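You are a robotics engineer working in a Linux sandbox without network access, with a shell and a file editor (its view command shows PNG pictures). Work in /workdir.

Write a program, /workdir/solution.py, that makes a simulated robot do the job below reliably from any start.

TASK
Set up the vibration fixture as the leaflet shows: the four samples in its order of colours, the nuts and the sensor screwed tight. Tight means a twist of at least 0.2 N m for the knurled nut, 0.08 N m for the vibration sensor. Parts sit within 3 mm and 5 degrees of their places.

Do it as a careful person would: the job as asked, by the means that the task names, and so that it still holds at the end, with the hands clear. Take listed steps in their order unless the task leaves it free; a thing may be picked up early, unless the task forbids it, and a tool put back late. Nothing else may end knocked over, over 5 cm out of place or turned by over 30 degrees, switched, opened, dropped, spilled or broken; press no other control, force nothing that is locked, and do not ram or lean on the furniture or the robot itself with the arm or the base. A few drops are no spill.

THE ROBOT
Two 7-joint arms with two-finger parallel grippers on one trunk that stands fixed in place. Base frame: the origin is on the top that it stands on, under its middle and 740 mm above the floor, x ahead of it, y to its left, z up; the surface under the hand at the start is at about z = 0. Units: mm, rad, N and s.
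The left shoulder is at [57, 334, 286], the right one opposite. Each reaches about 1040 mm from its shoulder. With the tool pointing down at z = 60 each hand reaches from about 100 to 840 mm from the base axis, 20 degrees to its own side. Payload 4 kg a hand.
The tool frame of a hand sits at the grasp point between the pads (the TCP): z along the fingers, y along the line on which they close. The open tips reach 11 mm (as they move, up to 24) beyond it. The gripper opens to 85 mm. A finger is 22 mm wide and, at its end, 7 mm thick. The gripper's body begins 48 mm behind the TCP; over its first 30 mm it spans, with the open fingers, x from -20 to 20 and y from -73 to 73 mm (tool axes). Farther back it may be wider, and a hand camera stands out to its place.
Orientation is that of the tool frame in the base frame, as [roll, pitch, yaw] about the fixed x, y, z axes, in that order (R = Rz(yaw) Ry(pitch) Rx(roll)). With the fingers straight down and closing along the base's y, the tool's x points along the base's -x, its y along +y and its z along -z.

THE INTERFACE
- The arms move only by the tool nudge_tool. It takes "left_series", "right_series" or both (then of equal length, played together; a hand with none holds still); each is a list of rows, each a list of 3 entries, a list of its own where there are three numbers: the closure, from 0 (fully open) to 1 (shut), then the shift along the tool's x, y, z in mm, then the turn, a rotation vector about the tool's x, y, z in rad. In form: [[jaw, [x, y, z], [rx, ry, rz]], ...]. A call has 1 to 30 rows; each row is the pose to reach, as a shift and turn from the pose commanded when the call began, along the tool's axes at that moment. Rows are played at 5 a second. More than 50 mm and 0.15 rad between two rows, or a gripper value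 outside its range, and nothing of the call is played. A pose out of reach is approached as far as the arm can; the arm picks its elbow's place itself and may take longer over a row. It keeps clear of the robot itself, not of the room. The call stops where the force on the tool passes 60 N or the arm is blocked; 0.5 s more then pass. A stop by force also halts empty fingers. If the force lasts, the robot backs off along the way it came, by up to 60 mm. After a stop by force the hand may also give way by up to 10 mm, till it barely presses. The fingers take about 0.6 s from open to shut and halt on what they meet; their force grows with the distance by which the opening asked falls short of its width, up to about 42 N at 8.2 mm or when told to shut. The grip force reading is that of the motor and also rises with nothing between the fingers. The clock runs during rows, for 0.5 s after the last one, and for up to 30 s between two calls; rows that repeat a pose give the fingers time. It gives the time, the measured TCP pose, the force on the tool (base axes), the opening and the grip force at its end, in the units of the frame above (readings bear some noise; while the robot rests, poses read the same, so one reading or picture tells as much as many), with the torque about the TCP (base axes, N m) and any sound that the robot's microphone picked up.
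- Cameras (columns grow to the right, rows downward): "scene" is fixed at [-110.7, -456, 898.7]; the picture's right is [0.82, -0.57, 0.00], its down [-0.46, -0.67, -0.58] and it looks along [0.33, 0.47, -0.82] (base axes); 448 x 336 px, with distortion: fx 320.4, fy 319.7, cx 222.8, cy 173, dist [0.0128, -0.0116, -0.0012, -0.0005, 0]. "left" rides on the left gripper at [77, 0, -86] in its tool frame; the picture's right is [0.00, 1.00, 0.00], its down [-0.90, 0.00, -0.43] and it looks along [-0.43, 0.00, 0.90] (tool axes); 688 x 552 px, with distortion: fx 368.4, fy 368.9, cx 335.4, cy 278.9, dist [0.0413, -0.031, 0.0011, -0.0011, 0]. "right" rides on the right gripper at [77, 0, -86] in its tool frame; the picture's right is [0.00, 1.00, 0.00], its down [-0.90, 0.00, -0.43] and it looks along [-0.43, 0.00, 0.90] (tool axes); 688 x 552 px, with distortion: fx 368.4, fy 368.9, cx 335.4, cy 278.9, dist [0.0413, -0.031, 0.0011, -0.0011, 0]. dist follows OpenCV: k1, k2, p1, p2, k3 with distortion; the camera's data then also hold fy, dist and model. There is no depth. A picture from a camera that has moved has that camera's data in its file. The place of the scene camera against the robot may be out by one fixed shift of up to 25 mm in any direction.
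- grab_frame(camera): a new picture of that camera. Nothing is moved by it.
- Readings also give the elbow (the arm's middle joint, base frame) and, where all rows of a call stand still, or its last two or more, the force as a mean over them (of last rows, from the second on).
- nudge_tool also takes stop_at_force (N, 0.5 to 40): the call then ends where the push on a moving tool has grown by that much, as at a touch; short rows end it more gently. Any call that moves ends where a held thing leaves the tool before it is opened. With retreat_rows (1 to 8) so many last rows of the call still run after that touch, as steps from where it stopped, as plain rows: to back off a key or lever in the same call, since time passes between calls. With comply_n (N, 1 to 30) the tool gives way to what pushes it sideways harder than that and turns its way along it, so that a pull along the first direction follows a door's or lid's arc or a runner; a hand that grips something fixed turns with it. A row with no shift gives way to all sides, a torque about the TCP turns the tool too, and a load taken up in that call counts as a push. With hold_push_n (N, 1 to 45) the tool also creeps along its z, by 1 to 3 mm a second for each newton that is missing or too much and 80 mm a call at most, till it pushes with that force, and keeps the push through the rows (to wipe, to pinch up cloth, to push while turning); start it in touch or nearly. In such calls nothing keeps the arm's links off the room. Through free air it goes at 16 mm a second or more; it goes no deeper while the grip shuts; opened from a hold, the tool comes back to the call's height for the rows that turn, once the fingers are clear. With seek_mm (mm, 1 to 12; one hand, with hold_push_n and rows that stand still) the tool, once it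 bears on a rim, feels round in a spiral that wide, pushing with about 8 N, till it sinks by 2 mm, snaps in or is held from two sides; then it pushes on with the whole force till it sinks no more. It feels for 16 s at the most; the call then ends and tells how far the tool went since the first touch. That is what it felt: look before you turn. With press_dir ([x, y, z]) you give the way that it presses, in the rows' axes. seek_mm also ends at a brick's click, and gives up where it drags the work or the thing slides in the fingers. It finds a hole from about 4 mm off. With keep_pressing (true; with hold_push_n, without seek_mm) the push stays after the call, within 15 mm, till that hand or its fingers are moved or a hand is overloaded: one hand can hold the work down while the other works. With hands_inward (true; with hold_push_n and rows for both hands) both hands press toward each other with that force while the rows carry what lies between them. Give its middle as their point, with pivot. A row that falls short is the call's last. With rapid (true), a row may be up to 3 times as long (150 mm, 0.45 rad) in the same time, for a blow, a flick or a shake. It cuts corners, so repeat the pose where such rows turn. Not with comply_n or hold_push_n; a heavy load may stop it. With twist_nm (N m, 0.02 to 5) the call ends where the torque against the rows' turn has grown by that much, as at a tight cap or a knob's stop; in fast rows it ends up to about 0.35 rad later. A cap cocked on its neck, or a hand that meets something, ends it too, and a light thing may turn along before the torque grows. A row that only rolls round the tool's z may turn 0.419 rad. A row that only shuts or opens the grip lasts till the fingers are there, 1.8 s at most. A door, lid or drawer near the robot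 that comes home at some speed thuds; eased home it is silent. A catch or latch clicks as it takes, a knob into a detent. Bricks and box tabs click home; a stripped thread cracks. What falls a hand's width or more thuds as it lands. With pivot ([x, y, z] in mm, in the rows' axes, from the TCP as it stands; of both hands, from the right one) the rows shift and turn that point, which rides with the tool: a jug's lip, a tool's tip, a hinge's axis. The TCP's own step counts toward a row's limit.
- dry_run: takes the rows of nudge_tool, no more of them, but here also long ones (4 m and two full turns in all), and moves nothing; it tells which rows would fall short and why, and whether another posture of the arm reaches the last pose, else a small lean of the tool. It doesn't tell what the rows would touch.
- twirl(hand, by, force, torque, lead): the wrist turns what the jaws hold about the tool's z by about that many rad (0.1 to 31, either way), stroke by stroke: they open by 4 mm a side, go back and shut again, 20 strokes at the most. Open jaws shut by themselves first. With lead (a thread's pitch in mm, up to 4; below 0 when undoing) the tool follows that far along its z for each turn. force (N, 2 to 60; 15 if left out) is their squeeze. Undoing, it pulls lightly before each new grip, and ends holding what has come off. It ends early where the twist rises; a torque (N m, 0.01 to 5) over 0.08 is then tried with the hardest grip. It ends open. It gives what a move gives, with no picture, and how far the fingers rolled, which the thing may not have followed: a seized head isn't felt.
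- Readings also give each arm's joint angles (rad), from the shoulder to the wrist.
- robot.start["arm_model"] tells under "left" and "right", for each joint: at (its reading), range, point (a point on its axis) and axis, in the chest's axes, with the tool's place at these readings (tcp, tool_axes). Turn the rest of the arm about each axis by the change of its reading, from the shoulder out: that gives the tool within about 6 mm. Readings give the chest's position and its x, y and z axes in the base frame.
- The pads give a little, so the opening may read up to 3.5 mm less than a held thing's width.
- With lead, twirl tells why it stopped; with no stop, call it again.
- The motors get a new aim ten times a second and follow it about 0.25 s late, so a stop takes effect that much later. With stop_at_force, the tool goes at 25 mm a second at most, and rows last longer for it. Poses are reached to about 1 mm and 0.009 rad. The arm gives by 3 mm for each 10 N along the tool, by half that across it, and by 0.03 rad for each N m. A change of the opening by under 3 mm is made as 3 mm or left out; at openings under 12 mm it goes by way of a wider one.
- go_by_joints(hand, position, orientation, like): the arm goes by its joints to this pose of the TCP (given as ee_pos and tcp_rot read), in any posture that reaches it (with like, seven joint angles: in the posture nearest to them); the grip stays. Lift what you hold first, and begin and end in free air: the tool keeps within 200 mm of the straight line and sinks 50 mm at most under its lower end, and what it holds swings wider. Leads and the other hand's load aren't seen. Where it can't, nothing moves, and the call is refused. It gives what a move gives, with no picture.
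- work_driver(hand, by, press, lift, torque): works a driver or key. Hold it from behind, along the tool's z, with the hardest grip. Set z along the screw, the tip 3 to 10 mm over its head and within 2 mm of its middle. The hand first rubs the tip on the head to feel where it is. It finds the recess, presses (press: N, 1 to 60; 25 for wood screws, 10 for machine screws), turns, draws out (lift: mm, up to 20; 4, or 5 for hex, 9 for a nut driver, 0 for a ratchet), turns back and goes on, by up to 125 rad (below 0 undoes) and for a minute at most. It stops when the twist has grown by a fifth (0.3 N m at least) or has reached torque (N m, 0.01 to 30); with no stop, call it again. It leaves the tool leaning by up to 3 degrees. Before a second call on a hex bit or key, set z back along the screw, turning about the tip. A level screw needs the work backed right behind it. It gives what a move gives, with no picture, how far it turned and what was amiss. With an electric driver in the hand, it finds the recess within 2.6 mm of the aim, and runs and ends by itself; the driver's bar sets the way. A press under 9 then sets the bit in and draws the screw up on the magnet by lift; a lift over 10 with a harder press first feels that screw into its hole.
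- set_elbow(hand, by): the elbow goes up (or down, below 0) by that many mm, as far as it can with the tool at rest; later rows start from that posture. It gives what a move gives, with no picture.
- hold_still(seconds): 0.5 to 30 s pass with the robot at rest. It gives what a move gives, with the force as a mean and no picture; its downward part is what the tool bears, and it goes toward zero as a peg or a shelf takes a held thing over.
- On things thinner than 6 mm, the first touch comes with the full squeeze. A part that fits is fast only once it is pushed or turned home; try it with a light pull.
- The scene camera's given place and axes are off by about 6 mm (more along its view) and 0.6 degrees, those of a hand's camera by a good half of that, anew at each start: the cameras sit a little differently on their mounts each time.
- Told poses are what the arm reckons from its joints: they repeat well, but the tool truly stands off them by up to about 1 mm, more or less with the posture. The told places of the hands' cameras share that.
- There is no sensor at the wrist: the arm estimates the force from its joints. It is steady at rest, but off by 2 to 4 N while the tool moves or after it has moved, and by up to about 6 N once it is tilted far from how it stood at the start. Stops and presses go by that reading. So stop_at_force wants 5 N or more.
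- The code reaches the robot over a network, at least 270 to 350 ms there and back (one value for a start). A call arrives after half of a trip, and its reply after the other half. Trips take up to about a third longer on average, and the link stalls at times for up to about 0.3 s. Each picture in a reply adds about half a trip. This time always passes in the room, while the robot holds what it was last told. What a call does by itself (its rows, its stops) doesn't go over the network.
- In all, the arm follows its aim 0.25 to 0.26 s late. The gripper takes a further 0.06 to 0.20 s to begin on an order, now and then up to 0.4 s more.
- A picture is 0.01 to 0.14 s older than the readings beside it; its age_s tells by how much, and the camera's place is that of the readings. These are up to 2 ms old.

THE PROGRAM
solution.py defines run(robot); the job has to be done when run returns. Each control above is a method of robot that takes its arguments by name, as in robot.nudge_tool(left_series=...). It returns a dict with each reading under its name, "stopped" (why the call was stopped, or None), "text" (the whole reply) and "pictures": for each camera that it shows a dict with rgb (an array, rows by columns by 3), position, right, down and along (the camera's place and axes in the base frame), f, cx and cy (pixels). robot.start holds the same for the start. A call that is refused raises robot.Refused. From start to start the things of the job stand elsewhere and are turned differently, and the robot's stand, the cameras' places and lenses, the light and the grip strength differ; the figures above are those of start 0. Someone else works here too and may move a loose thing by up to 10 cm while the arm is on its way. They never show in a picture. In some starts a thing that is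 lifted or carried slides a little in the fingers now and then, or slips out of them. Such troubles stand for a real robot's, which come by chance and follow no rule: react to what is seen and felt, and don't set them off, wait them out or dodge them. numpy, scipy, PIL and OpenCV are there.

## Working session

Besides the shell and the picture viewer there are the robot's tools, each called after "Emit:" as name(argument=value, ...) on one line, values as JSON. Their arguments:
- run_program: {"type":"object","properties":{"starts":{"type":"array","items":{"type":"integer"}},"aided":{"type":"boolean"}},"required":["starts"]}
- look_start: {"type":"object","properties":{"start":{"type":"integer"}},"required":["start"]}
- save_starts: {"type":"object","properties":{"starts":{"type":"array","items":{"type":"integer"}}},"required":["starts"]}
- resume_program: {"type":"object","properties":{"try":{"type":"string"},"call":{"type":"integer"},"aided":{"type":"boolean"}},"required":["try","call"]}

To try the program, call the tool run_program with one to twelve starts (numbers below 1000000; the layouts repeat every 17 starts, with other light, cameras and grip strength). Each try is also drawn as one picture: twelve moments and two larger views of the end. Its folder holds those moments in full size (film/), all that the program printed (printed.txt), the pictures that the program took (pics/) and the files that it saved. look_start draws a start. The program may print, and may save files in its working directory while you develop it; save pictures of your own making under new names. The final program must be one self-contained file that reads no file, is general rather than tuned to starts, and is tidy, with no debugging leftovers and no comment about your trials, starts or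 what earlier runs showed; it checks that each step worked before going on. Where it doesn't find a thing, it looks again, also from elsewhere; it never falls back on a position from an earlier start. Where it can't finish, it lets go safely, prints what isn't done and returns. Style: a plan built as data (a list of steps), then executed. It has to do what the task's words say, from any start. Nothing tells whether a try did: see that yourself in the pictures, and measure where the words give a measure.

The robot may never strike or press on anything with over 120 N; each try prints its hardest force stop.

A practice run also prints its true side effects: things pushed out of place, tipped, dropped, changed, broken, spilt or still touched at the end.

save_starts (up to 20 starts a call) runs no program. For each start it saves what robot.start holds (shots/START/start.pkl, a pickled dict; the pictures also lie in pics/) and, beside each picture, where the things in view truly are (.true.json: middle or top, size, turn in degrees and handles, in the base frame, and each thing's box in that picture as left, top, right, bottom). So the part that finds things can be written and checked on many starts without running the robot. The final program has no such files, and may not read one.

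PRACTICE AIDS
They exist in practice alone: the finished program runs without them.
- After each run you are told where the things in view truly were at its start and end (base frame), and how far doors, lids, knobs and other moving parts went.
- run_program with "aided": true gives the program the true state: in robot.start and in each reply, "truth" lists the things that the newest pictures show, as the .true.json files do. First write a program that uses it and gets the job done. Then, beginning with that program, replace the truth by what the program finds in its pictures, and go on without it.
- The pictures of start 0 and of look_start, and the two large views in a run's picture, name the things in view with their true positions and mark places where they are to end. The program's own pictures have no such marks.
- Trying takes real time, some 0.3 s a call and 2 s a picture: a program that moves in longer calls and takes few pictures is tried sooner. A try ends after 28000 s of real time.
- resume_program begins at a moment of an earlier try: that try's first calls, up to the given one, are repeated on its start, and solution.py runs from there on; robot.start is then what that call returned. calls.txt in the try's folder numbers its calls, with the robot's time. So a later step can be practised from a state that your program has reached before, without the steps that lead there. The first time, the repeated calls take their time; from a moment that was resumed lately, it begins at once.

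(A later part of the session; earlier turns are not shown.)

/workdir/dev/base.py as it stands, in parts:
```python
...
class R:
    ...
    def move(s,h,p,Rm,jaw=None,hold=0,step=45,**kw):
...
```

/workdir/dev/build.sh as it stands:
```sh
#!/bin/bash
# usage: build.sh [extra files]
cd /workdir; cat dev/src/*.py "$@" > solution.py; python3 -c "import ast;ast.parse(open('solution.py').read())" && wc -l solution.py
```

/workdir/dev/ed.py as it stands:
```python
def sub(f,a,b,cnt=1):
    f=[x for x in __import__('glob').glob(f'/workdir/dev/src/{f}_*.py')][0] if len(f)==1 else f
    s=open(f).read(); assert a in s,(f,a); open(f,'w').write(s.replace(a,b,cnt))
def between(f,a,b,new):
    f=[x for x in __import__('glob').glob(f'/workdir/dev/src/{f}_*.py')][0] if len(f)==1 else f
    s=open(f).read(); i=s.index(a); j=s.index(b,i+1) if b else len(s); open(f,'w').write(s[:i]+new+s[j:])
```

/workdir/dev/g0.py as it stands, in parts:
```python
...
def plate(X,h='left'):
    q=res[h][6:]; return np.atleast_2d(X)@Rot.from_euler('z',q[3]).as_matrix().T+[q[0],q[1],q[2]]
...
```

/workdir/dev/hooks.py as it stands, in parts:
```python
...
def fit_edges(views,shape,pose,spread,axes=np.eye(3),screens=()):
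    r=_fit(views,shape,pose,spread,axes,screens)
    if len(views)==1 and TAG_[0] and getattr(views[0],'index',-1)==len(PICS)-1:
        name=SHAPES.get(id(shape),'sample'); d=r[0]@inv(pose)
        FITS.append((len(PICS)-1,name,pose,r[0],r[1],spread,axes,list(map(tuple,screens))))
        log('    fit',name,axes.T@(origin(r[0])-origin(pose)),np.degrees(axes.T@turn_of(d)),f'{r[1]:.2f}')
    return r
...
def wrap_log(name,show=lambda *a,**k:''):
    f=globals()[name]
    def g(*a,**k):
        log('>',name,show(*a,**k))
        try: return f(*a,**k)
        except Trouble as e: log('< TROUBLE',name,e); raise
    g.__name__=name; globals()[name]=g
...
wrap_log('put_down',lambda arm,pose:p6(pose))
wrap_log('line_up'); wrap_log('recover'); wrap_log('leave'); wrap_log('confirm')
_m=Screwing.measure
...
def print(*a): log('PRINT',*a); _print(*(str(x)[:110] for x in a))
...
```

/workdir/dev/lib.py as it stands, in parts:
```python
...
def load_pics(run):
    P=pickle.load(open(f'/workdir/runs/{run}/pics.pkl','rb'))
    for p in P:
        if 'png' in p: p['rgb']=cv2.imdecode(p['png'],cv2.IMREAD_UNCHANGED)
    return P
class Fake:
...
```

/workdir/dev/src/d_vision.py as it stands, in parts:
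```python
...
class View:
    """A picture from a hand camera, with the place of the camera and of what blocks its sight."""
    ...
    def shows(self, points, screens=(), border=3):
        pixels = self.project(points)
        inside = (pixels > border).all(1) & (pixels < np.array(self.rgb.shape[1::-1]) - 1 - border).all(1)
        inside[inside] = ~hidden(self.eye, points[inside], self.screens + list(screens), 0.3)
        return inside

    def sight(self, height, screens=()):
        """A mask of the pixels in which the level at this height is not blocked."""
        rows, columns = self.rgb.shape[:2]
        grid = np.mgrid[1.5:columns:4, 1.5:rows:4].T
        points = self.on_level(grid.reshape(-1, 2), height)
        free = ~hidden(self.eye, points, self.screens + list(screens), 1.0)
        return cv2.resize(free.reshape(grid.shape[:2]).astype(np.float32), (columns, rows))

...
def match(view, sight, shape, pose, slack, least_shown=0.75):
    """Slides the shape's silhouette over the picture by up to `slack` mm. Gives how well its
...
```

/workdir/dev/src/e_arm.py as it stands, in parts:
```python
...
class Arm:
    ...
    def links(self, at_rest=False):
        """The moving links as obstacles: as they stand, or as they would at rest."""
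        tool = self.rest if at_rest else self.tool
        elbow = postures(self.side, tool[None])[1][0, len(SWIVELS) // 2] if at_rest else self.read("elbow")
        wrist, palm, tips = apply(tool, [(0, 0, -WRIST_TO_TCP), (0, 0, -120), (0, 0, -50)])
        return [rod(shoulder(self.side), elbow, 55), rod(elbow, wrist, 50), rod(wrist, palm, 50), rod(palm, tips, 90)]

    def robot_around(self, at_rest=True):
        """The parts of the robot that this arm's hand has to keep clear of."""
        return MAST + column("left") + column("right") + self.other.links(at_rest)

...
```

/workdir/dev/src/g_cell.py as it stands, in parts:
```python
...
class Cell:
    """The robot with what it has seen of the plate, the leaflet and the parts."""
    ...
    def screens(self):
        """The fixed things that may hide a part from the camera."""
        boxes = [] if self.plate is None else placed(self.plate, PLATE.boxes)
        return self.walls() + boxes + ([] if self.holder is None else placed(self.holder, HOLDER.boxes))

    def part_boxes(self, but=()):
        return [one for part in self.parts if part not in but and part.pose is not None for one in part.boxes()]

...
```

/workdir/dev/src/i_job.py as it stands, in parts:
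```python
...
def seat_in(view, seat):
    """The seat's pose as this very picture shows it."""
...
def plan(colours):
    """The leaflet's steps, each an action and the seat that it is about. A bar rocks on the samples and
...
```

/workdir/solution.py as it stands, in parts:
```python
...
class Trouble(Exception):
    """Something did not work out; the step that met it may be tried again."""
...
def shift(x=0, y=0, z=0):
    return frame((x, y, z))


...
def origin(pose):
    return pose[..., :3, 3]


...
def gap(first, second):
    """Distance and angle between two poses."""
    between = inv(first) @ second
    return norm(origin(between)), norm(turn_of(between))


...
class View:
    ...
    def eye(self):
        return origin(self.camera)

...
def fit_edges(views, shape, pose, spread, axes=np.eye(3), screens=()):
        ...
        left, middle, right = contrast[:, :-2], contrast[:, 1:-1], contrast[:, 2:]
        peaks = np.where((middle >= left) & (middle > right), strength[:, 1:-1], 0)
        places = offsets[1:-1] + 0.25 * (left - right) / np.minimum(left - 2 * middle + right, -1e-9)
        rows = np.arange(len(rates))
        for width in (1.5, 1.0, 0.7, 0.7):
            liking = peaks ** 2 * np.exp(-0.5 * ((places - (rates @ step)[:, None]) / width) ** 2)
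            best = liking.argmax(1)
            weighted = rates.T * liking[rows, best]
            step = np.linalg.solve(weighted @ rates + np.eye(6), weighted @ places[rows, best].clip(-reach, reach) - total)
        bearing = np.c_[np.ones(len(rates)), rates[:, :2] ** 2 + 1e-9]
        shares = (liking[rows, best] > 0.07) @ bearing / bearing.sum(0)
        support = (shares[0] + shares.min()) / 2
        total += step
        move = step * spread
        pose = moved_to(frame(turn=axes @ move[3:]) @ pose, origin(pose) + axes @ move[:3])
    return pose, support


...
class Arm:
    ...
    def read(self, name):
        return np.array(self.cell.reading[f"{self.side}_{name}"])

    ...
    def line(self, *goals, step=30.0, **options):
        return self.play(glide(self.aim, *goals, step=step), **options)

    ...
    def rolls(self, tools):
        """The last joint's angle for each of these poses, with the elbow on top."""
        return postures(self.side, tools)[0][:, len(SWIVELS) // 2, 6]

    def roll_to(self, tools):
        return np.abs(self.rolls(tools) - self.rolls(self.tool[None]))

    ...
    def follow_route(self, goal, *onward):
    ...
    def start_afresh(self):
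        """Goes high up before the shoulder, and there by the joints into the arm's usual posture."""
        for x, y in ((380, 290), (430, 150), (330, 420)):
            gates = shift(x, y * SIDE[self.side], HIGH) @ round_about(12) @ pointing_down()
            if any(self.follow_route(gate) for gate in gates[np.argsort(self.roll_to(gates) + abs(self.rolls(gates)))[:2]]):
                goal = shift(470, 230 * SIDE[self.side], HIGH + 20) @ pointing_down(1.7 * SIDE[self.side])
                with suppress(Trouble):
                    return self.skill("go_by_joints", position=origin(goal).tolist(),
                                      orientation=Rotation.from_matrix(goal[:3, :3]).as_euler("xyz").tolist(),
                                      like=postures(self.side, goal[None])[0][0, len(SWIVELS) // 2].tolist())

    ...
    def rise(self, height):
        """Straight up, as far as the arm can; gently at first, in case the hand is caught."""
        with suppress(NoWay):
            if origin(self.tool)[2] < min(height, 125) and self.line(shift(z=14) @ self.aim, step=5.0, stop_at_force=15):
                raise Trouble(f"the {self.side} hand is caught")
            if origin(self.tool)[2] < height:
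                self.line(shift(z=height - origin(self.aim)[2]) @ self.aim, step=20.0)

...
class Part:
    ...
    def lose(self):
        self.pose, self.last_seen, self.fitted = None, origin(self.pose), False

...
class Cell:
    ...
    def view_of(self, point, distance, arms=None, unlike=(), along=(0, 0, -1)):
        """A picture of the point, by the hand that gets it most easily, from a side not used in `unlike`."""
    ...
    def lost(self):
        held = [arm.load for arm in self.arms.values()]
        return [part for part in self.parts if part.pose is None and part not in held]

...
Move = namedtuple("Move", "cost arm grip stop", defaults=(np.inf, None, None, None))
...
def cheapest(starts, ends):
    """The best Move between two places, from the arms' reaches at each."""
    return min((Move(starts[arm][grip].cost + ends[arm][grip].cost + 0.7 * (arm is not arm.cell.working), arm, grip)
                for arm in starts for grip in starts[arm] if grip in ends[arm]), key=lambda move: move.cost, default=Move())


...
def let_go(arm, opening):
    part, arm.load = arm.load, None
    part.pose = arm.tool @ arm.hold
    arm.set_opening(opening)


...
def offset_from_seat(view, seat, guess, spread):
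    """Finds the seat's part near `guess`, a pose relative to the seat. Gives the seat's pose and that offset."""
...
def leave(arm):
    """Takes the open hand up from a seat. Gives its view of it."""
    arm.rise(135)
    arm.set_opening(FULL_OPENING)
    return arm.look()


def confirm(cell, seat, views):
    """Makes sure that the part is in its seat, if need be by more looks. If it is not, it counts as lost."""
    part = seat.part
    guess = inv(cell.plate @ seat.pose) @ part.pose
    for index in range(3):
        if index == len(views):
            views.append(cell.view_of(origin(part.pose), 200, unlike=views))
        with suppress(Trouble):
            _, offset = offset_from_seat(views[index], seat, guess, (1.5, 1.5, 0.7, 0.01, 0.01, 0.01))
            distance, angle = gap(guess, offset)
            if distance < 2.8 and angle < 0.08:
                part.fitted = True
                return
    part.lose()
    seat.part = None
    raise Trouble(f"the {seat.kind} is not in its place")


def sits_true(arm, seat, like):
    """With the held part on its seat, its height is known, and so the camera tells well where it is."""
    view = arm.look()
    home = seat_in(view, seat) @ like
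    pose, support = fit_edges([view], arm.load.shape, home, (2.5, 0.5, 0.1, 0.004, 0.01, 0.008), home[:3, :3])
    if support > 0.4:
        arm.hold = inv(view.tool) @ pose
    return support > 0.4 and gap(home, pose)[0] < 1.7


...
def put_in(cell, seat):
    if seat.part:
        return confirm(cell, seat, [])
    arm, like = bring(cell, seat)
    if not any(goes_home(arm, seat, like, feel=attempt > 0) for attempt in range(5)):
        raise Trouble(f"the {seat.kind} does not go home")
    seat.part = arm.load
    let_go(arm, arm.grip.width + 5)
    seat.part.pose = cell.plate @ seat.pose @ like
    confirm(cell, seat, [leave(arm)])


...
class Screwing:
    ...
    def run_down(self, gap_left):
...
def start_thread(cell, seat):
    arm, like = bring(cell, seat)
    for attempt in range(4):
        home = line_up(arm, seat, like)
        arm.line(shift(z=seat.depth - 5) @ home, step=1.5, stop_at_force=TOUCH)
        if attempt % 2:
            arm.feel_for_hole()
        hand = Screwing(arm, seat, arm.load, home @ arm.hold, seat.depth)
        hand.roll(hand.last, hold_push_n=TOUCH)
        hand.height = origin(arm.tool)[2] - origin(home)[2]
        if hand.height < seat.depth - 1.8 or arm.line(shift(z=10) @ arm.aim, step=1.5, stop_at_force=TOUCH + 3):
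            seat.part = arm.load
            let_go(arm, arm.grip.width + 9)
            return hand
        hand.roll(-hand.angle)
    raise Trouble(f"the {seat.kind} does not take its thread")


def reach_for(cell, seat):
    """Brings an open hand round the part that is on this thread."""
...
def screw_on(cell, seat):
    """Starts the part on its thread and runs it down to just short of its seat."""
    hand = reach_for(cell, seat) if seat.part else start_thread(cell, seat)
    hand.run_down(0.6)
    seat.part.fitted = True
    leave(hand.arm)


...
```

```bash
cd /workdir; cat dev/src/a_geometry.py dev/src/b_body.py; awk 'length>120{print FILENAME": "FNR": "length}' dev/src/*.py; which pyflakes flake8 pylint; cat dev/ed.py
```

```text
"""Sets up the vibration fixture as its leaflet shows.

The hand cameras are calibrated on the hole pattern of the base plate, the parts are found by
fitting their shapes to the pictures, and the job is a list of steps (see `plan`) that are
carried out and checked one by one. Units: mm, rad, N. Poses are 4 x 4 matrices.
"""
import itertools
from collections import namedtuple
from contextlib import suppress
from dataclasses import dataclass
from functools import cached_property, partial

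import cv2
import numpy as np
from numpy.linalg import inv, norm
from scipy.optimize import least_squares
from scipy.spatial import ConvexHull
from scipy.spatial.transform import Rotation

PI = np.pi
RANDOM = np.random.default_rng(0)


class Trouble(Exception):
    """Something did not work out; the step that met it may be tried again."""


class NoWay(Trouble):
    """An arm can't get to a pose."""


# ---------------------------------------------------------------------------------------------
# Geometry
# ---------------------------------------------------------------------------------------------

def frame(position=(0, 0, 0), turn=(0, 0, 0)):
    """Pose, or stack of poses, from a position and a rotation vector."""
    position, turn = np.broadcast_arrays(np.asarray(position, float), np.asarray(turn, float))
    pose = np.tile(np.eye(4), position.shape[:-1] + (1, 1))
    pose[..., :3, :3] = Rotation.from_rotvec(np.array(turn)).as_matrix()
    pose[..., :3, 3] = position
    return pose


def shift(x=0, y=0, z=0):
    return frame((x, y, z))


def about(x=0, y=0, z=0):
    return frame(turn=(x, y, z))


def apply(pose, points):
    """Points (n, 3) carried by a pose or by each of a stack of poses."""
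    return np.asarray(points) @ np.swapaxes(pose[..., :3, :3], -1, -2) + pose[..., None, :3, 3]


def origin(pose):
    return pose[..., :3, 3]


def turn_of(pose):
    return Rotation.from_matrix(pose[..., :3, :3]).as_rotvec()


def heading(pose):
    return np.arctan2(pose[1, 0], pose[0, 0])


def wrap(angle):
    return (angle + PI) % (2 * PI) - PI


def gap(first, second):
    """Distance and angle between two poses."""
    between = inv(first) @ second
    return norm(origin(between)), norm(turn_of(between))


def moved_to(pose, position):
    return shift(*(position - origin(pose))) @ pose


def mean_pose(poses):
    return frame(origin(poses).mean(0), Rotation.from_matrix(poses[:, :3, :3]).mean().as_rotvec())


def round_about(count, axis=(0, 0, 1)):
    return frame(turn=np.arange(count)[:, None] * 2 * PI / count * np.array(axis))


def pointing_down(yaw=0, pitch=0, roll=0):
    """Tool orientation. At yaw 0 the camera is on the robot's side and looks ahead;
    a positive pitch swings the fingers away from the camera's side."""
    return about(z=yaw) @ about(y=-pitch) @ about(x=roll) @ about(y=PI)


def station(tool, near_yaw=0.0):
    """A tool pose as x, y, z, the turn about the vertical and two components of the lean from it."""
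    axis = np.cross(tool[:3, 2], (0, 0, 1))
    lean = axis / max(norm(axis), 1e-9) * np.arccos(np.clip(-tool[2, 2], -1, 1))
    yaw = heading(frame(turn=-lean) @ tool @ about(y=PI))
    return np.r_[origin(tool), near_yaw + wrap(yaw - near_yaw), lean[:2]]


def through(stations, step=30.0, turn_step=0.12):
    """Evenly spaced tool poses from the first station (left out) through the others."""
    points = []
    for start, end in zip(stations, stations[1:]):
        way = end - start
        count = int(np.ceil(max(norm(way[:3]) / step, (abs(way[3]) + norm(way[4:])) / turn_step, 1e-6)))
        points += [start + way * row / count for row in range(1, count + 1)]
    points = np.array(points)
    return (frame(points[:, :3], np.c_[points[:, 4:], np.zeros(len(points))])
            @ frame(turn=points[:, 3:4] * (0, 0, 1)) @ about(y=PI))


def glide(start, *goals, step=30.0):
    """Tool poses along straight lines from the start through the goals."""
    stations = [station(start)]
    for goal in goals:
        stations.append(station(goal, stations[-1][3]))
    return through(stations, step)


Box = namedtuple("Box", "pose half radius", defaults=(0.0,))
Box.__doc__ = "An obstacle: a box with these half sizes, grown all round by a radius."


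def box(low, high, radius=0.0):
    low, high = np.array(low, float), np.array(high, float)
    return Box(frame((low + high) / 2), (high - low) / 2, radius)


def rod(start, end, radius):
    start, end = np.array(start, float), np.array(end, float)
    turn = Rotation.align_vectors([end - start], [(0, 0, 1)])[0].as_rotvec()
    return Box(frame((start + end) / 2, turn), np.array((0, 0, norm(end - start) / 2)), radius)


def placed(pose, boxes):
    return [Box(pose @ one.pose, one.half, one.radius) for one in boxes]


def clearance(centres, radii, boxes, enough=60.0):
    """Least distance, up to `enough`, from each set of balls (..., n, 3) to the boxes."""
    sets = centres.reshape(-1, *centres.shape[-2:])
    least = np.full(len(sets), enough)
    columns = np.ascontiguousarray(sets.transpose(2, 0, 1), np.float32)
    low, high = (columns - radii).min(2).T, (columns + radii).max(2).T
    for one in boxes:
        axes, middle = one.pose[:3, :3], origin(one.pose)
        reach = np.abs(axes) @ one.half + one.radius + least[:, None]
        near = ((low < middle + reach) & (high > middle - reach)).all(1)
        if near.any():
            local = np.tensordot(axes.T.astype(np.float32), columns[:, near], 1)
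            out = np.abs(local - (middle @ axes)[:, None, None]) - one.half[:, None, None]
            distance = np.sqrt((np.maximum(out, 0) ** 2).sum(0)) + np.minimum(out.max(0), 0)
            least[near] = np.minimum(least[near], (distance - radii).min(1) - one.radius)
    return least.reshape(centres.shape[:-2])


def hidden(eye, points, boxes, margin=0.0):
    """Which of the points have a box between them and the eye, or lie in one."""
    found = np.zeros(len(points), bool)
    rays = np.ascontiguousarray((points - eye).T)
    directions = rays / (np.sqrt((rays ** 2).sum(0)) + 1e-9)
    for one in boxes:
        half, towards = one.half + one.radius + margin, origin(one.pose) - eye
        slack = towards @ towards - half @ half
        near = np.flatnonzero(towards @ directions > (np.sqrt(slack) if slack > 0 else -np.inf))
        if len(near):
            middle, way = towards @ one.pose[:3, :3], one.pose[:3, :3].T @ rays[:, near] + 1e-9
            low, high = (middle - half)[:, None] / way, (middle + half)[:, None] / way
            enter, leave = np.minimum(low, high).max(0), np.maximum(low, high).min(0)
            found[near] |= (enter < leave) & (enter < 1) & (leave > 0)
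    return found


# ---------------------------------------------------------------------------------------------
# The robot's body
# ---------------------------------------------------------------------------------------------

SIDE = {"left": 1, "right": -1}
UPPER_ARM, FOREARM, WRIST_TO_TCP = 421.0, 314.0, 310.0
JOINT_LIMIT = np.array((3.054, 2.199, 3.054, 2.531, 3.054, 2.042, 3.054))
SWIVELS = np.radians(np.arange(-75, 76, 15))
FULL_OPENING = 85.0
CAMERA_AT = np.array((77.0, 0.0, -86.0))

MAST = [Box(shift(z=10), np.array((0, 0, 15.0)), 48), box((-85, -15, 92), (70, 15, 106), 14),
        rod((6, 0, 100), (-158, 0, 718), 22), rod((-150, 0, 790), (-90, 0, 810), 70)]


def shoulder(side):
    return np.array((60.0, 330.0 * SIDE[side], 286.0))


def column(side):
    """The fixed foot of an arm, and the shoulder that turns on it."""
    x, y, z = shoulder(side)
    return [rod((x, y, 0), (x, y, z), 47), box((x - 62, y - 30, 0), (x, y + 30, 120)),
            rod((x, y, z - 45), (x, y, z), 62)]


def tip_reach(opening):
    """How far the finger tips stand out beyond the TCP."""
    return np.sqrt(57.15 ** 2 - (opening / 2 - 4.9) ** 2) - 32.6


def finger_boxes(opening):
    """The gripper as the hand camera sees it, in the tool frame."""
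    tip, inner = tip_reach(opening), opening / 2
    one = [box((-11.7, inner - 0.3, tip - 38), (11.7, inner + 8, tip - 1.5)),
           box((-9, inner + 5, tip - 40), (9, inner + 15, tip - 8)),
           box((-14, inner + 2, tip - 58), (14, inner + 26, tip - 38)),
           box((-20, max(inner - 2, 1.5), -80), (20, inner + 24, tip - 50)),
           box((-14, inner + 16, -90), (14, 78, tip - 48))]
    return one + placed(about(z=PI), one) + [box((-38, -42, -140), (38, 42, -74))]


def hand_balls(opening):
    """Centres and radii of balls that fill the hand up to the wrist, in the tool frame."""
    tip, inner = tip_reach(opening), opening / 2
    half = [(x, inner + 3.5, tip - back, 3.5) for x in (-7.5, -2.5, 2.5, 7.5) for back in (3.5, 9, 17, 26, 35)]
    half += [(x, inner + 8, tip - back, 5) for x in (-3, 3) for back in (16, 24, 32)]
    half += [(0, inner + 13, tip - 47, 13), (0, inner + 17, tip - 62, 16), (0, 55, -72, 19), (0, 25, -68, 20),
             (55, 22, -155, 25)]
    balls = half + [(x, -y, z, radius) for x, y, z, radius in half]
    balls += [(82, 0, -98, 22), (58, 0, -115, 20), (0, 0, -WRIST_TO_TCP, 52)]
    balls += [(0, 0, z, 40) for z in (-105, -140, -180, -220, -265)]
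    balls = np.array(balls, float)
    return balls[:, :3], balls[:, 3]


def euler_zyz(turns, sign):
    """The angles of three joints (roll, bend, roll) for these rotations, with the bend's sign given."""
    return (np.arctan2(sign * turns[..., 1, 2], sign * turns[..., 0, 2]),
            sign * np.arccos(np.clip(turns[..., 2, 2], -1, 1)),
            np.arctan2(sign * turns[..., 2, 1], -sign * turns[..., 2, 0]))


def postures(side, tools):
    """Joint angles (n, swivels, 7) and elbows for n tool poses, with the elbow up; and the wrists."""
    wrist = origin(tools) - WRIST_TO_TCP * tools[:, :3, 2]
    reach = wrist - shoulder(side)
    length = norm(reach, axis=1, keepdims=True)
    along = reach / length
    length = np.clip(length, UPPER_ARM - FOREARM + 1, UPPER_ARM + FOREARM - 1)
    across = np.cross(along, (0, 0, 1.0))
    across /= norm(across, axis=1, keepdims=True) + 1e-9
    foot = (UPPER_ARM ** 2 - FOREARM ** 2 + length ** 2) / (2 * length)
    out = np.cos(SWIVELS)[:, None] * np.cross(across, along)[:, None] + np.sin(SWIVELS)[:, None] * across[:, None]
    upper = ((foot * along)[:, None] + np.sqrt(UPPER_ARM ** 2 - foot ** 2)[:, None] * out) / UPPER_ARM
    lower = ((length * along)[:, None] - UPPER_ARM * upper) / FOREARM
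    hinge = np.cross(upper, lower)
    hinge /= norm(hinge, axis=-1, keepdims=True)
    upper_axes = np.stack((np.cross(hinge, upper), hinge, upper), -1)
    lower_axes = np.stack((np.cross(hinge, lower), hinge, lower), -1)
    in_wrist = np.swapaxes(lower_axes, -1, -2) @ (tools[:, None, :3, :3] * (-1, -1, 1))
    ahead, aside = (upper[..., :2] * along[:, None, :2]).sum(-1), (upper * across[:, None]).sum(-1)
    first = euler_zyz(upper_axes, np.where(ahead > -0.5 * np.abs(aside), 1, -1))
    last = euler_zyz(in_wrist, np.where(in_wrist[..., 0, 2] > -0.6 * np.abs(in_wrist[..., 1, 2]), 1, -1))
    bend = np.arccos(np.clip((upper * lower).sum(-1), -1, 1))
    sign = SIDE[side]
    joints = np.stack((*first, bend, *last), -1) * (-sign, 1, sign, 1, sign, 1, sign)
    return joints, shoulder(side) + UPPER_ARM * upper, wrist


def bearings(side, tools):
    """The directions of the wrist from the shoulder for these tool poses, 0 being straight ahead."""
    x, y, _ = (origin(tools) - WRIST_TO_TCP * tools[:, :3, 2] - shoulder(side)).T
    return np.arctan2(y, x)


def rated_postures(side, tools, robot, room):
    """The strain of each posture for each tool pose (inf if it can't be taken), and the postures.
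    The arm picks its elbow's place with no regard to the room, so all likely places must clear it."""
    joints, elbow, wrist = postures(side, tools)
    share = np.linspace(0, 1, 6)[:, None]
    upper = shoulder(side) + share[1:] * (elbow - shoulder(side))[..., None, :]
    lower = elbow[..., None, :] + share[1:] * (wrist[:, None] - elbow)[..., None, :]
    links = np.concatenate((upper, lower), -2)
    free = np.minimum(clearance(links, 48.0, robot), clearance(links[:, 2:-2:2], 60.0, room).min(1, keepdims=True))
    spare = (JOINT_LIMIT - np.abs(joints)) / (1, 1, 1, 0.3, 1, 0.6, 2.0)
    lean = joints[:, len(SWIVELS) // 2, 1:2]
    bearing = np.abs(bearings(side, tools))[:, None]
    shortfalls = (8 * (np.maximum(0.6 - spare, 0) ** 2).sum(-1), 0.6 * SWIVELS ** 2, (1 - free / 60) ** 2,
                  6 * (0.4 - joints[..., 5]).clip(0, 0.4), 6 * (0.7 - joints[..., 3]).clip(0),
                  10 * (0.25 - lean).clip(0), 3 * (bearing - 1.7).clip(0))
    barred = ((spare.min(-1) < 0.08) | (free < 0) | (joints[..., 3] < 0.3) | (elbow[..., 2] < 380)
              | (lean < -0.1) | (bearing > 2.85))
    return np.where(barred, np.inf, sum(shortfalls)), joints


def strain_along(strain, joints, first_roll):
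    """The least strain with which the arm follows a way without its last joint passing its stop.
    Each pose that it can't take counts 1000; the last one counts much, as the arm is to work there."""
    neighbours = np.abs(SWIVELS - SWIVELS[:, None]) < 0.3
    total, roll = np.zeros(len(SWIVELS)), np.full(len(SWIVELS), first_roll)
    for cost, next_roll in zip(np.where(np.isinf(strain), 1000, strain), joints[..., 6]):
        total = cost + np.where(neighbours & (np.abs(next_roll[:, None] - roll) < 4.5), total, np.inf).min(1)
        roll = next_roll
    return (total + 12 * (cost - cost.min()).clip(max=10)).min()


dev/src/d_vision.py: 152: 123
dev/src/e_arm.py: 203: 124
dev/src/e_arm.py: 225: 121
dev/src/h_handling.py: 59: 124
def sub(f,a,b,cnt=1):
    f=[x for x in __import__('glob').glob(f'/workdir/dev/src/{f}_*.py')][0] if len(f)==1 else f
    s=open(f).read(); assert a in s,(f,a); open(f,'w').write(s.replace(a,b,cnt))
def between(f,a,b,new):
    f=[x for x in __import__('glob').glob(f'/workdir/dev/src/{f}_*.py')][0] if len(f)==1 else f
    s=open(f).read(); i=s.index(a); j=s.index(b,i+1) if b else len(s); open(f,'w').write(s[:i]+new+s[j:])which: no pyflakes in (/usr/local/sbin:/usr/local/bin:/usr/sbin:/usr/bin:/sbin:/bin)
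which: no flake8 in (/usr/local/sbin:/usr/local/bin:/usr/sbin:/usr/bin:/sbin:/bin)
which: no pylint in (/usr/local/sbin:/usr/local/bin:/usr/sbin:/usr/bin:/sbin:/bin)
```

```bash
cd /workdir; cp -r dev/src dev/src_023; cat > dev/t.py <<'EOF'
exec(open('dev/ed.py').read())
between('i','def confirm(','def sits_true','''def is_seated(cell, seat, views):
    """Tells whether the part is at its seat, if need be after more looks. If it is not, it counts as lost."""
    part = seat.part
    guess = inv(cell.plate @ seat.pose) @ part.pose
    for index in range(3):
        if index == len(views):
            views.append(cell.view_of(origin(part.pose), 200, unlike=views))
        with suppress(Trouble):
            _, offset = offset_from_seat(views[index], seat, guess, (1.5, 1.5, 0.7, 0.01, 0.01, 0.01))
            distance, angle = gap(guess, offset)
            if distance < 2.8 and angle < 0.08:
                part.fitted = True
                return True
    part.lose()
    seat.part = None
    return False


def already_there(cell, seat):
    """After a mishap the part may be at its seat all the same, even if it was dropped just over it."""
    home = cell.plate @ seat.pose @ shift(z=seat.depth if seat.pitch else 0)
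    for part in cell.lost():
        if part.name == seat.kind and part.last_seen is not None and norm((part.last_seen - origin(home))[:2]) < 40:
            seat.part, part.pose = part, home
            break
    return seat.part is not None and is_seated(cell, seat, [])


''')
sub('i','''    if seat.part:
        return confirm(cell, seat, [])
    arm, like''','''    if already_there(cell, seat):
        return
    arm, like''')
sub('i','''    confirm(cell, seat, [leave(arm)])''','''    if not is_seated(cell, seat, [leave(arm)]):
        raise Trouble(f"the {seat.kind} is not in its place")''')
sub('i','''reach_for(cell, seat) if seat.part else start_thread(cell, seat)
    hand.run_down(0.6)
    seat.part.fitted = True
''','''reach_for(cell, seat) if already_there(cell, seat) else start_thread(cell, seat)
    hand.run_down(0.6)
    seat.part.fitted = True
''')
sub('i','''            let_go(arm, arm.grip.width + 9)
            return hand''','''            let_go(arm, arm.grip.width + 9)
            seat.part.pose = cell.plate @ seat.pose @ shift(z=hand.height)
            return hand''')
sub('d','''            step = np.linalg.solve(weighted @ rates + np.eye(6), weighted @ places[rows, best].clip(-reach, reach) - total)
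''','''            misses = places[rows, best].clip(-reach, reach)
            step = np.linalg.solve(weighted @ rates + np.eye(6), weighted @ misses - total)
''')
sub('e','''            if any(self.follow_route(gate) for gate in gates[np.argsort(self.roll_to(gates) + abs(self.rolls(gates)))[:2]]):
''','''            nearest = np.argsort(self.roll_to(gates) + np.abs(self.rolls(gates)))[:2]
            if any(self.follow_route(gate) for gate in gates[nearest]):
''')
sub('e','''            if origin(self.tool)[2] < min(height, 125) and self.line(shift(z=14) @ self.aim, step=5.0, stop_at_force=15):
''','''            low = origin(self.tool)[2] < min(height, 125)
            if low and self.line(shift(z=14) @ self.aim, step=5.0, stop_at_force=15):
''')
sub('h','''    return min((Move(starts[arm][grip].cost + ends[arm][grip].cost + 0.7 * (arm is not arm.cell.working), arm, grip)
                for arm in starts for grip in starts[arm] if grip in ends[arm]), key=lambda move: move.cost, default=Move())
''','''    moves = [Move(starts[arm][grip].cost + ends[arm][grip].cost + 0.7 * (arm is not arm.cell.working), arm, grip)
             for arm in starts for grip in starts[arm] if grip in ends[arm]]
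    return min(moves, key=lambda move: move.cost, default=Move())
''')
sub('dev/hooks.py',"wrap_log('confirm')","wrap_log('is_seated')")
import glob
for f in sorted(glob.glob('dev/src/*.py')):
    s=open(f).read().rstrip('\n')+('\n' if 'i_job' in f else '\n\n\n'); open(f,'w').write(s)
EOF
python3 dev/t.py; dev/build.sh; awk 'length>120{print FNR": "length}' solution.py
cat > dev/lint.py <<'EOF'
import ast,re,collections
s=open('/workdir/solution.py').read(); t=ast.parse(s)
names=collections.Counter(re.findall(r'[A-Za-z_]\w*',s))
defs=[]
for n in ast.walk(t):
    if isinstance(n,(ast.FunctionDef,ast.ClassDef)): defs.append(n.name)
    if isinstance(n,ast.Name) and isinstance(n.ctx,ast.Store): defs.append(n.id)
    if isinstance(n,ast.Attribute) and isinstance(n.ctx,ast.Store): defs.append(n.attr)
    if isinstance(n,(ast.Import,ast.ImportFrom)): defs+=[a.asname or a.name for a in n.names]
print('used once:',sorted({d for d in defs if names[d]<2}))
for f in ast.walk(t):
    if isinstance(f,ast.FunctionDef):
        st={n.id for n in ast.walk(f) if isinstance(n,ast.Name) and isinstance(n.ctx,ast.Store)}|{a.arg for a in f.args.args}
        ld={n.id for n in ast.walk(f) if isinstance(n,ast.Name) and isinstance(n.ctx,ast.Load)}
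        if st-ld-{'_','self'}: print(f.name,st-ld-{'_','self'})
import builtins
known=set(defs)|set(dir(builtins))|{a.arg for f in ast.walk(t) if isinstance(f,(ast.FunctionDef,ast.Lambda)) for a in f.args.args+[x for x in (f.args.vararg,f.args.kwarg) if x]}|{h.name for h in ast.walk(t) if isinstance(h,ast.ExceptHandler)}
print('undefined:',{n.id for n in ast.walk(t) if isinstance(n,ast.Name)}-known)
print('long:',[i+1 for i,l in enumerate(s.split('\n')) if len(l)>120],'blank runs:',len(re.findall(r'\n{4,}',s)))
EOF
python3 dev/lint.py
```

```text
2115 solution.py
used once: ['__post_init__']
undefined: set()
long: [] blank runs: 0
```

```bash
cd /workdir; cat > dev/ev_empty.py <<'EOF'
exec(open('dev/lib.py').read())
import collections
res=collections.defaultdict(list)
for run in sys.argv[1:]:
    ST=pickle.load(open(f'runs/{run}/states.pkl','rb')); P=load_pics(run)
    for k in sorted(ST):
        S=ST[k]
        if k+1 not in ST: continue
        c=Cell(Fake(P[0]['reading'])); c.plate,c.leaflet,c.holder=S['plate'],S['leaflet'],S['holder']
        for h,a in c.arms.items(): a.mount,a.table_colour,a.closure=S['arms'][h]
        for p,(p.pose,p.last_seen,p.handled,p.fitted,bare) in zip(c.parts,S['parts']):
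            if bare: p.seen_as=p.shape
        steps=plan(S['colours'])
        for (_,s),i in zip(steps,S['seats']): s.part=None if i is None else c.parts[i]
        pics=[p for p in P if (ST[k]['call'] if k else 0)-3<p['call']<=ST[k]['call']+ (0 if k else 0)] if k else [p for p in P if p['call']<=ST[0]['call']]
        for p in pics:
            c.reading=p['reading']; a=c.arms[p['hand']]
            v=View(p,a,a.tool,a.opening,a.robot_around(at_rest=False)+a.links()[:2])
            for j,(_,s) in enumerate(steps):
                if s.part or not k<=j<=k+2: continue
                home=c.plate@s.pose@shift(z=s.depth if s.pitch else 0)
                if not(norm(v.eye-origin(home))<330 and v.shows(origin(home)[None],border=30).all()): continue
                part=next(q for q in c.parts if q.name==s.kind and not q.fitted); old=part.pose; s.part=part; part.pose=home
                guess=inv(c.plate@s.pose)@home; hm=seat_in(v,s)
                pose,sup=fit_edges([v],part.shape,hm@guess,(1.5,1.5,0.7,.01,.01,.01),hm[:3,:3],c.screens()+c.part_boxes(but=[part]))
                res[s.kind.split()[-1]].append((round(sup,2),round(gap(hm@guess,pose)[0],1)))
                s.part=None; part.pose=old
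for k,v in res.items(): print(k,len(v),sorted(v)[::-1][:8])
EOF
python3 dev/ev_empty.py 023_start12 023_start14 023_start40 022_start11 022_start13 2>&1 | sed 's/np.float64//g'; grep -h -A3 "> confirm" runs/02[23]*/log.txt | grep "fit " | grep -v PLATE | awk '{k=$3; v=$NF; if(!(k in m)||v<m[k])m[k]=v; s[k]+=v; n[k]++} END{for(k in m)print k,m[k],s[k]/n[k],n[k]}'
```

```text
saddle 104 [((0.15), (6.8)), ((0.15), (2.5)), ((0.14), (7.4)), ((0.14), (7.0)), ((0.13), (8.0)), ((0.13), (2.1)), ((0.12), (7.5)), ((0.12), (7.5))]
sample 103 [((0.36), (2.0)), ((0.32), (2.5)), ((0.31), (1.8)), ((0.3), (1.6)), ((0.28), (2.0)), ((0.27), (2.2)), ((0.25), (3.0)), ((0.25), (2.8))]
bar 30 [((0.53), (4.6)), ((0.45), (4.7)), ((0.45), (0.4)), ((0.4), (5.0)), ((0.34), (4.2)), ((0.34), (4.0)), ((0.34), (0.8)), ((0.33), (5.3))]
nut 33 [((0.33), (4.5)), ((0.27), (3.9)), ((0.26), (3.2)), ((0.26), (2.9)), ((0.25), (3.3)), ((0.24), (2.6)), ((0.2), (3.5)), ((0.18), (3.3))]
block 7 [((0.17), (0.6)), ((0.15), (3.7)), ((0.14), (0.7)), ((0.13), (1.5)), ((0.12), (1.6)), ((0.11), (1.5)), ((0.09), (1.5))]
sensor 12 [((0.35), (3.6)), ((0.34), (3.6)), ((0.32), (4.8)), ((0.31), (3.6)), ((0.31), (3.6)), ((0.3), (4.1)), ((0.3), (4.0)), ((0.29), (4.6))]
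tag 15 [((1.0), (1.0)), ((0.66), (2.5)), ((0.54), (1.4)), ((0.52), (1.5)), ((0.43), (3.6)), ((0.42), (1.8)), ((0.41), (2.2)), ((0.4), (2.0))]
fit 0.74 0.911644 73
```

```bash
cd /workdir; cat > dev/t.py <<'EOF'
exec(open('dev/ed.py').read())
sub('dev/ev_empty.py',"if s.part or not k<=j<=k+2: continue","if not(s.part is None and k<=j<=k+2 or j==k-1): continue\n                true=s.part")
sub('dev/ev_empty.py',"home=c.plate@s.pose@shift(z=s.depth if s.pitch else 0)","home=true.pose if true else c.plate@s.pose@shift(z=s.depth if s.pitch else 0)")
sub('dev/ev_empty.py',"part=next(q","part=true or next(q")
sub('dev/ev_empty.py',"res[s.kind.split()[-1]].append((round(sup,2),round(gap(hm@guess,pose)[0],1)))","m=match(v,v.sight(origin(pose)[2],c.screens()+c.part_boxes(but=[part])),part.shape,pose,1,0.5)[0]\n                res[(s.kind if 'white' in s.kind else s.kind.split()[-1]),bool(true)].append((round(float(sup),2),round(float(m),2)))")
sub('dev/ev_empty.py',"s.part=None; part.pose=old","s.part=true; part.pose=old")
sub('dev/ev_empty.py',"        if k+1 not in ST: continue\n","")
sub('dev/ev_empty.py',"for k,v in res.items(): print(k,len(v),sorted(v)[::-1][:8])","for k,v in sorted(res.items()): print(k,len(v),sorted(v)[::1 if k[1] else -1][:5],'match',sorted(x[1] for x in v)[::1 if k[1] else -1][:3])")
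EOF
python3 dev/t.py; python3 dev/ev_empty.py 023_start12 023_start14 023_start40 022_start11 022_start13 2>&1
```

```text
('bar', False) 30 [(0.53, 0.0), (0.45, 0.0), (0.45, 0.0), (0.4, 0.0), (0.38, 0.0)] match [0.0, 0.0, 0.0]
('bar', True) 10 [(0.99, 0.86), (1.0, 0.84), (1.0, 0.84), (1.0, 0.85), (1.0, 0.87)] match [0.84, 0.84, 0.85]
('block', False) 7 [(0.18, 0.0), (0.16, 0.0), (0.14, 0.0), (0.13, 0.0), (0.13, 0.0)] match [0.0, 0.0, 0.0]
('block', True) 5 [(0.92, 0.93), (0.95, 0.94), (0.96, 0.92), (0.96, 0.94), (0.97, 0.87)] match [0.87, 0.92, 0.93]
('nut', False) 33 [(0.34, -0.26), (0.28, -0.05), (0.25, -0.03), (0.25, -0.06), (0.24, 0.03)] match [0.16, 0.16, 0.14]
('nut', True) 60 [(0.79, 0.65), (0.79, 0.77), (0.81, 0.64), (0.83, 0.77), (0.83, 0.88)] match [0.61, 0.62, 0.62]
('saddle', False) 104 [(0.16, -0.01), (0.15, -0.0), (0.14, -0.0), (0.14, -0.01), (0.13, -0.0)] match [0.01, 0.01, -0.0]
('saddle', True) 10 [(0.99, 0.77), (0.99, 0.8), (1.0, 0.78), (1.0, 0.78), (1.0, 0.81)] match [0.77, 0.78, 0.78]
('sample', False) 88 [(0.36, -0.12), (0.28, -0.02), (0.26, -0.14), (0.25, -0.04), (0.25, -0.06)] match [0.15, 0.14, 0.14]
('sample', True) 15 [(0.74, 0.69), (0.75, 0.69), (0.76, 0.7), (0.79, 0.56), (0.79, 0.7)] match [0.56, 0.56, 0.59]
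('sensor', False) 12 [(0.37, -0.24), (0.34, -0.26), (0.34, -0.26), (0.32, -0.27), (0.32, -0.29)] match [0.22, 0.22, -0.17]
('sensor', True) 10 [(0.79, 0.52), (0.82, 0.39), (0.84, 0.52), (0.89, 0.54), (0.91, 0.43)] match [0.28, 0.28, 0.36]
('tag', False) 15 [(1.0, 0.0), (0.69, 0.0), (0.52, 0.0), (0.52, 0.0), (0.43, 0.0)] match [0.0, 0.0, 0.0]
('tag', True) 5 [(0.74, 0.75), (0.76, 0.84), (0.93, 0.83), (0.94, 0.89), (0.97, 0.87)] match [0.75, 0.83, 0.84]
('white sample', False) 15 [(0.32, 0.07), (0.3, 0.03), (0.25, -0.1), (0.24, -0.13), (0.23, 0.09)] match [0.09, 0.07, 0.07]
('white sample', True) 5 [(0.79, 0.66), (0.81, 0.63), (0.82, 0.58), (0.84, 0.53), (0.92, 0.47)] match [0.47, 0.53, 0.58]
```

```bash
cd /workdir; cat > dev/t.py <<'EOF'
exec(open('dev/ed.py').read())
sub('i','''        with suppress(Trouble):
            _, offset = offset_from_seat(views[index], seat, guess, (1.5, 1.5, 0.7, 0.01, 0.01, 0.01))
            distance, angle = gap(guess, offset)
            if distance < 2.8 and angle < 0.08:
''','''        with suppress(Trouble):
            view = views[index]
            home, offset = offset_from_seat(view, seat, guess, (1.5, 1.5, 0.7, 0.01, 0.01, 0.01))
            sight = view.sight(origin(part.pose)[2], cell.screens() + cell.part_boxes(but=[part]))
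            distance, angle = gap(guess, offset)
            if distance < 2.8 and angle < 0.08 and match(view, sight, part.shape, home @ offset, 1, 0.5)[0] > 0.2:
''')
EOF
python3 dev/t.py; dev/build.sh; python3 dev/lint.py; du -sh runs; df -h /workdir | tail -1
```

```text
2117 solution.py
used once: ['__post_init__']
undefined: set()
long: [] blank runs: 0
5.1G	runs
/dev/vda        252G  6.6G   75G   9% /
```

Emit:
run_program(starts=[101,102,103,104])

```text
start 101: the program ran to its end; ended at 2477 s after 1060 calls; force stops 0; side effects: none; picture: runs/024_start101/film.png
truly, at the start (base frame, mm): vee saddle middle [224.0, 272.0, 10.0], turned 41.0 degrees; clamp bar middle [537.0, 311.0, 6.0], turned -45.0 degrees; vee saddle middle [456.0, 290.0, 10.0], turned -60.0 degrees; clamp bar middle [606.0, 350.0, 6.0], turned -35.0 degrees; red mated pair middle [231.0, -91.0, 13.0], turned -132.0 degrees; blue mated pair middle [-24.0, 104.0, 13.0], turned 151.0 degrees; white mated pair middle [126.0, -143.0, 13.0], turned -40.0 degrees; green mated pair middle [-76.0, -153.0, 13.0], turned 36.0 degrees; sensor block middle [-101.0, -17.0, 14.0], turned -39.0 degrees; lot tag middle [152.0, -257.0, 31.0], turned -127.0 degrees; knurled nut middle [119.0, 33.0, 8.0], turned -90.0 degrees; knurled nut middle [441.0, 33.0, 8.0], turned -76.0 degrees; knurled nut middle [30.0, -140.0, 8.0], turned -15.0 degrees; knurled nut middle [238.0, -202.0, 8.0], turned 151.0 degrees; vibration sensor middle [307.0, -90.0, 9.0], turned -61.0 degrees; leaflet middle [559.0, -57.0, 133.0], turned -133.0 degrees
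truly, at the end (base frame, mm): vee saddle middle [341.0, 84.0, 28.0], turned 45.0 degrees; clamp bar middle [295.0, 128.0, 55.0], turned -135.0 degrees; vee saddle middle [296.0, 129.0, 28.0], turned -135.0 degrees; clamp bar middle [340.0, 84.0, 55.0], turned -135.0 degrees; red mated pair middle [363.0, 151.0, 40.0], turned 45.0 degrees; blue mated pair middle [335.0, 121.0, 40.0], turned 45.0 degrees; white mated pair middle [305.0, 91.0, 40.0], turned 45.0 degrees; green mated pair middle [275.0, 62.0, 40.0], turned -135.0 degrees; sensor block middle [289.0, 199.0, 32.0], turned 45.0 degrees; lot tag middle [220.0, 135.0, 41.0], turned -135.0 degrees; knurled nut middle [228.0, 61.0, 69.0], turned -155.0 degrees; knurled nut middle [273.0, 16.0, 69.0], turned -132.0 degrees; knurled nut middle [363.0, 197.0, 69.0], turned -40.0 degrees; knurled nut middle [409.0, 151.0, 69.0], turned -149.0 degrees; vibration sensor middle [289.0, 199.0, 55.0], turned -45.0 degrees
The fixture is set up.

start 102: the program ran to its end; ended at 2306 s after 995 calls; force stops 0; side effects: none; picture: runs/024_start102/film.png
truly, at the start (base frame, mm): vee saddle middle [334.0, 217.0, 10.0], turned -11.0 degrees; clamp bar middle [255.0, 345.0, 6.0], turned -175.0 degrees; vee saddle middle [341.0, 291.0, 10.0], turned -179.0 degrees; clamp bar middle [262.0, 452.0, 6.0], turned 21.0 degrees; red mated pair middle [502.0, -163.0, 13.0], turned -161.0 degrees; blue mated pair middle [392.0, -77.0, 13.0], turned -78.0 degrees; white mated pair middle [378.0, -377.0, 13.0], turned 162.0 degrees; green mated pair middle [211.0, -388.0, 13.0], turned -180.0 degrees; sensor block middle [366.0, -256.0, 14.0], turned 75.0 degrees; lot tag middle [294.0,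 -258.0, 31.0], turned -103.0 degrees; knurled nut middle [434.0, 33.0, 8.0], turned 129.0 degrees; knurled nut middle [166.0, -154.0, 8.0], turned 117.0 degrees; knurled nut middle [154.0, 19.0, 8.0], turned -65.0 degrees; knurled nut middle [259.0, -116.0, 8.0], turned 171.0 degrees; vibration sensor middle [394.0, -151.0, 9.0], turned 163.0 degrees; leaflet middle [583.0, 151.0, 133.0], turned -92.0 degrees
truly, at the end (base frame, mm): vee saddle middle [268.0, 51.0, 28.0], turned -90.0 degrees; clamp bar middle [268.0, 51.0, 55.0], turned 90.0 degrees; vee saddle middle [332.0, 51.0, 28.0], turned -90.0 degrees; clamp bar middle [332.0, 51.0, 55.0], turned -90.0 degrees; red mated pair middle [301.0, 114.0, 40.0], turned -90.0 degrees; blue mated pair middle [300.0, 72.0, 40.0], turned -90.0 degrees; white mated pair middle [300.0, 30.0, 40.0], turned -90.0 degrees; green mated pair middle [300.0, -12.0, 40.0], turned -90.0 degrees; sensor block middle [214.0, 95.0, 32.0], turned 90.0 degrees; lot tag middle [210.0, 0.0, 41.0], turned -90.0 degrees; knurled nut middle [332.0, -46.0, 69.0], turned 66.0 degrees; knurled nut middle [268.0, 146.0, 69.0], turned 63.0 degrees; knurled nut middle [268.0, -46.0, 69.0], turned -122.0 degrees; knurled nut middle [332.0, 146.0, 69.0], turned 144.0 degrees; vibration sensor middle [214.0, 95.0, 55.0], turned 177.0 degrees
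Mishap: the right arm stopped in row 5 (right hand): the held thing left the tool; the commanded pose is now the measured one
The fixture is set up.

start 103: the program ran to its end; ended at 2328 s after 1019 calls; force stops 0; side effects: none; picture: runs/024_start103/film.png
truly, at the start (base frame, mm): vee saddle middle [274.0, 233.0, 10.0], turned -15.0 degrees; clamp bar middle [288.0, 352.0, 6.0], turned -2.0 degrees; vee saddle middle [241.0, 301.0, 10.0], turned -1.0 degrees; clamp bar middle [323.0, 446.0, 6.0], turned 5.0 degrees; red mated pair middle [377.0, -396.0, 13.0], turned 85.0 degrees; blue mated pair middle [425.0, -198.0, 13.0], turned 176.0 degrees; white mated pair middle [310.0, -322.0, 13.0], turned -86.0 degrees; green mated pair middle [315.0, -162.0, 13.0], turned -31.0 degrees; sensor block middle [29.0, -188.0, 14.0], turned 172.0 degrees; lot tag middle [447.0, -319.0, 31.0], turned -82.0 degrees; knurled nut middle [135.0, -257.0, 8.0], turned -113.0 degrees; knurled nut middle [433.0, -47.0, 8.0], turned -55.0 degrees; knurled nut middle [146.0, -110.0, 8.0], turned -84.0 degrees; vibration sensor middle [100.0, 4.0, 9.0], turned -113.0 degrees; leaflet middle [587.0, 158.0, 133.0], turned -90.0 degrees; tag holder middle [447.0, -319.0, 12.0], turned -82.0 degrees
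truly, at the end (base frame, mm): vee saddle middle [332.0, 51.0, 28.0], turned -90.0 degrees; clamp bar middle [268.0, 51.0, 55.0], turned -90.0 degrees; vee saddle middle [268.0, 51.0, 28.0], turned -90.0 degrees; clamp bar middle [333.0, 50.0, 55.0], turned -90.0 degrees; red mated pair middle [301.0, 114.0, 40.0], turned 90.0 degrees; blue mated pair middle [300.0, 72.0, 40.0], turned -90.0 degrees; white mated pair middle [300.0, 30.0, 40.0], turned -90.0 degrees; green mated pair middle [300.0, -12.0, 40.0], turned -90.0 degrees; sensor block middle [214.0, 95.0, 32.0], turned -89.0 degrees; lot tag middle [210.0, 0.0, 41.0], turned -90.0 degrees; knurled nut middle [268.0, -46.0, 69.0], turned -38.0 degrees; knurled nut middle [332.0, -46.0, 69.0], turned -139.0 degrees; knurled nut middle [268.0, 146.0, 69.0], turned -135.0 degrees; knurled nut middle [332.0, 146.0, 69.0], turned -97.0 degrees; vibration sensor middle [214.0, 95.0, 55.0], turned 59.0 degrees
Mishap: the nut was not between the fingers as it should be
Mishap: the left hand finds no way to [ 157. -339.   91.]
The fixture is set up.

start 104: the program ran to its end; ended at 2575 s after 1190 calls; force stops 0; side effects: none; picture: runs/024_start104/film.png
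truly, at the start (base frame, mm): vee saddle middle [345.0, -167.0, 10.0], turned -92.0 degrees; clamp bar middle [170.0, 84.0, 6.0], turned 2.0 degrees; vee saddle middle [310.0, -11.0, 10.0], turned -5.0 degrees; clamp bar middle [80.0, 195.0, 6.0], turned -38.0 degrees; red mated pair middle [181.0, -498.0, 13.0], turned -113.0 degrees; blue mated pair middle [356.0, -337.0, 13.0], turned -99.0 degrees; white mated pair middle [215.0, -633.0, 13.0], turned 35.0 degrees; green mated pair middle [440.0, -580.0, 13.0], turned 158.0 degrees; sensor block middle [343.0, -573.0, 14.0], turned -108.0 degrees; lot tag middle [354.0, -480.0, 31.0], turned -106.0 degrees; knurled nut middle [103.0, -95.0, 8.0], turned 147.0 degrees; knurled nut middle [113.0, -405.0, 8.0], turned 136.0 degrees; knurled nut middle [91.0, -199.0, 8.0], turned 92.0 degrees; knurled nut middle [114.0, -580.0, 8.0], turned -1.0 degrees; vibration sensor middle [6.0, -489.0, 9.0], turned 136.0 degrees; leaflet middle [537.0, -54.0, 133.0], turned -88.0 degrees
truly, at the end (base frame, mm): vee saddle middle [218.0, -199.0, 28.0], turned -90.0 degrees; clamp bar middle [217.0, -200.0, 55.0], turned -90.0 degrees; vee saddle middle [282.0, -199.0, 28.0], turned 90.0 degrees; clamp bar middle [281.0, -200.0, 55.0], turned 90.0 degrees; red mated pair middle [250.0, -136.0, 40.0], turned -90.0 degrees; blue mated pair middle [248.0, -178.0, 40.0], turned -90.0 degrees; white mated pair middle [250.0, -220.0, 40.0], turned 90.0 degrees; green mated pair middle [249.0, -262.0, 40.0], turned -90.0 degrees; sensor block middle [164.0, -155.0, 32.0], turned 90.0 degrees; lot tag middle [160.0, -250.0, 41.0], turned -90.0 degrees; knurled nut middle [282.0, -104.0, 69.0], turned -171.0 degrees; knurled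 nut middle [282.0, -296.0, 69.0], turned -166.0 degrees; knurled nut middle [218.0, -104.0, 69.0], turned 16.0 degrees; knurled nut middle [218.0, -296.0, 69.0], turned 110.0 degrees; vibration sensor middle [164.0, -155.0, 55.0], turned -14.0 degrees
Mishap: the red sample has slid in the fingers
Mishap: the right arm stopped in row 15 (right hand): the held thing left the tool; the commanded pose is now the measured one
Mishap: the nut can't be seen in its place
Mishap: the left hand finds no way to [ 154. -382.   78.]
Mishap: the right arm stopped in row 8 (right hand): the held thing left the tool; the commanded pose is now the measured one
Mishap: the nut is no longer where it was
Mishap: the right arm stopped in row 6 (right hand): the held thing left the tool; the commanded pose is now the measured one
The fixture is set up.
```

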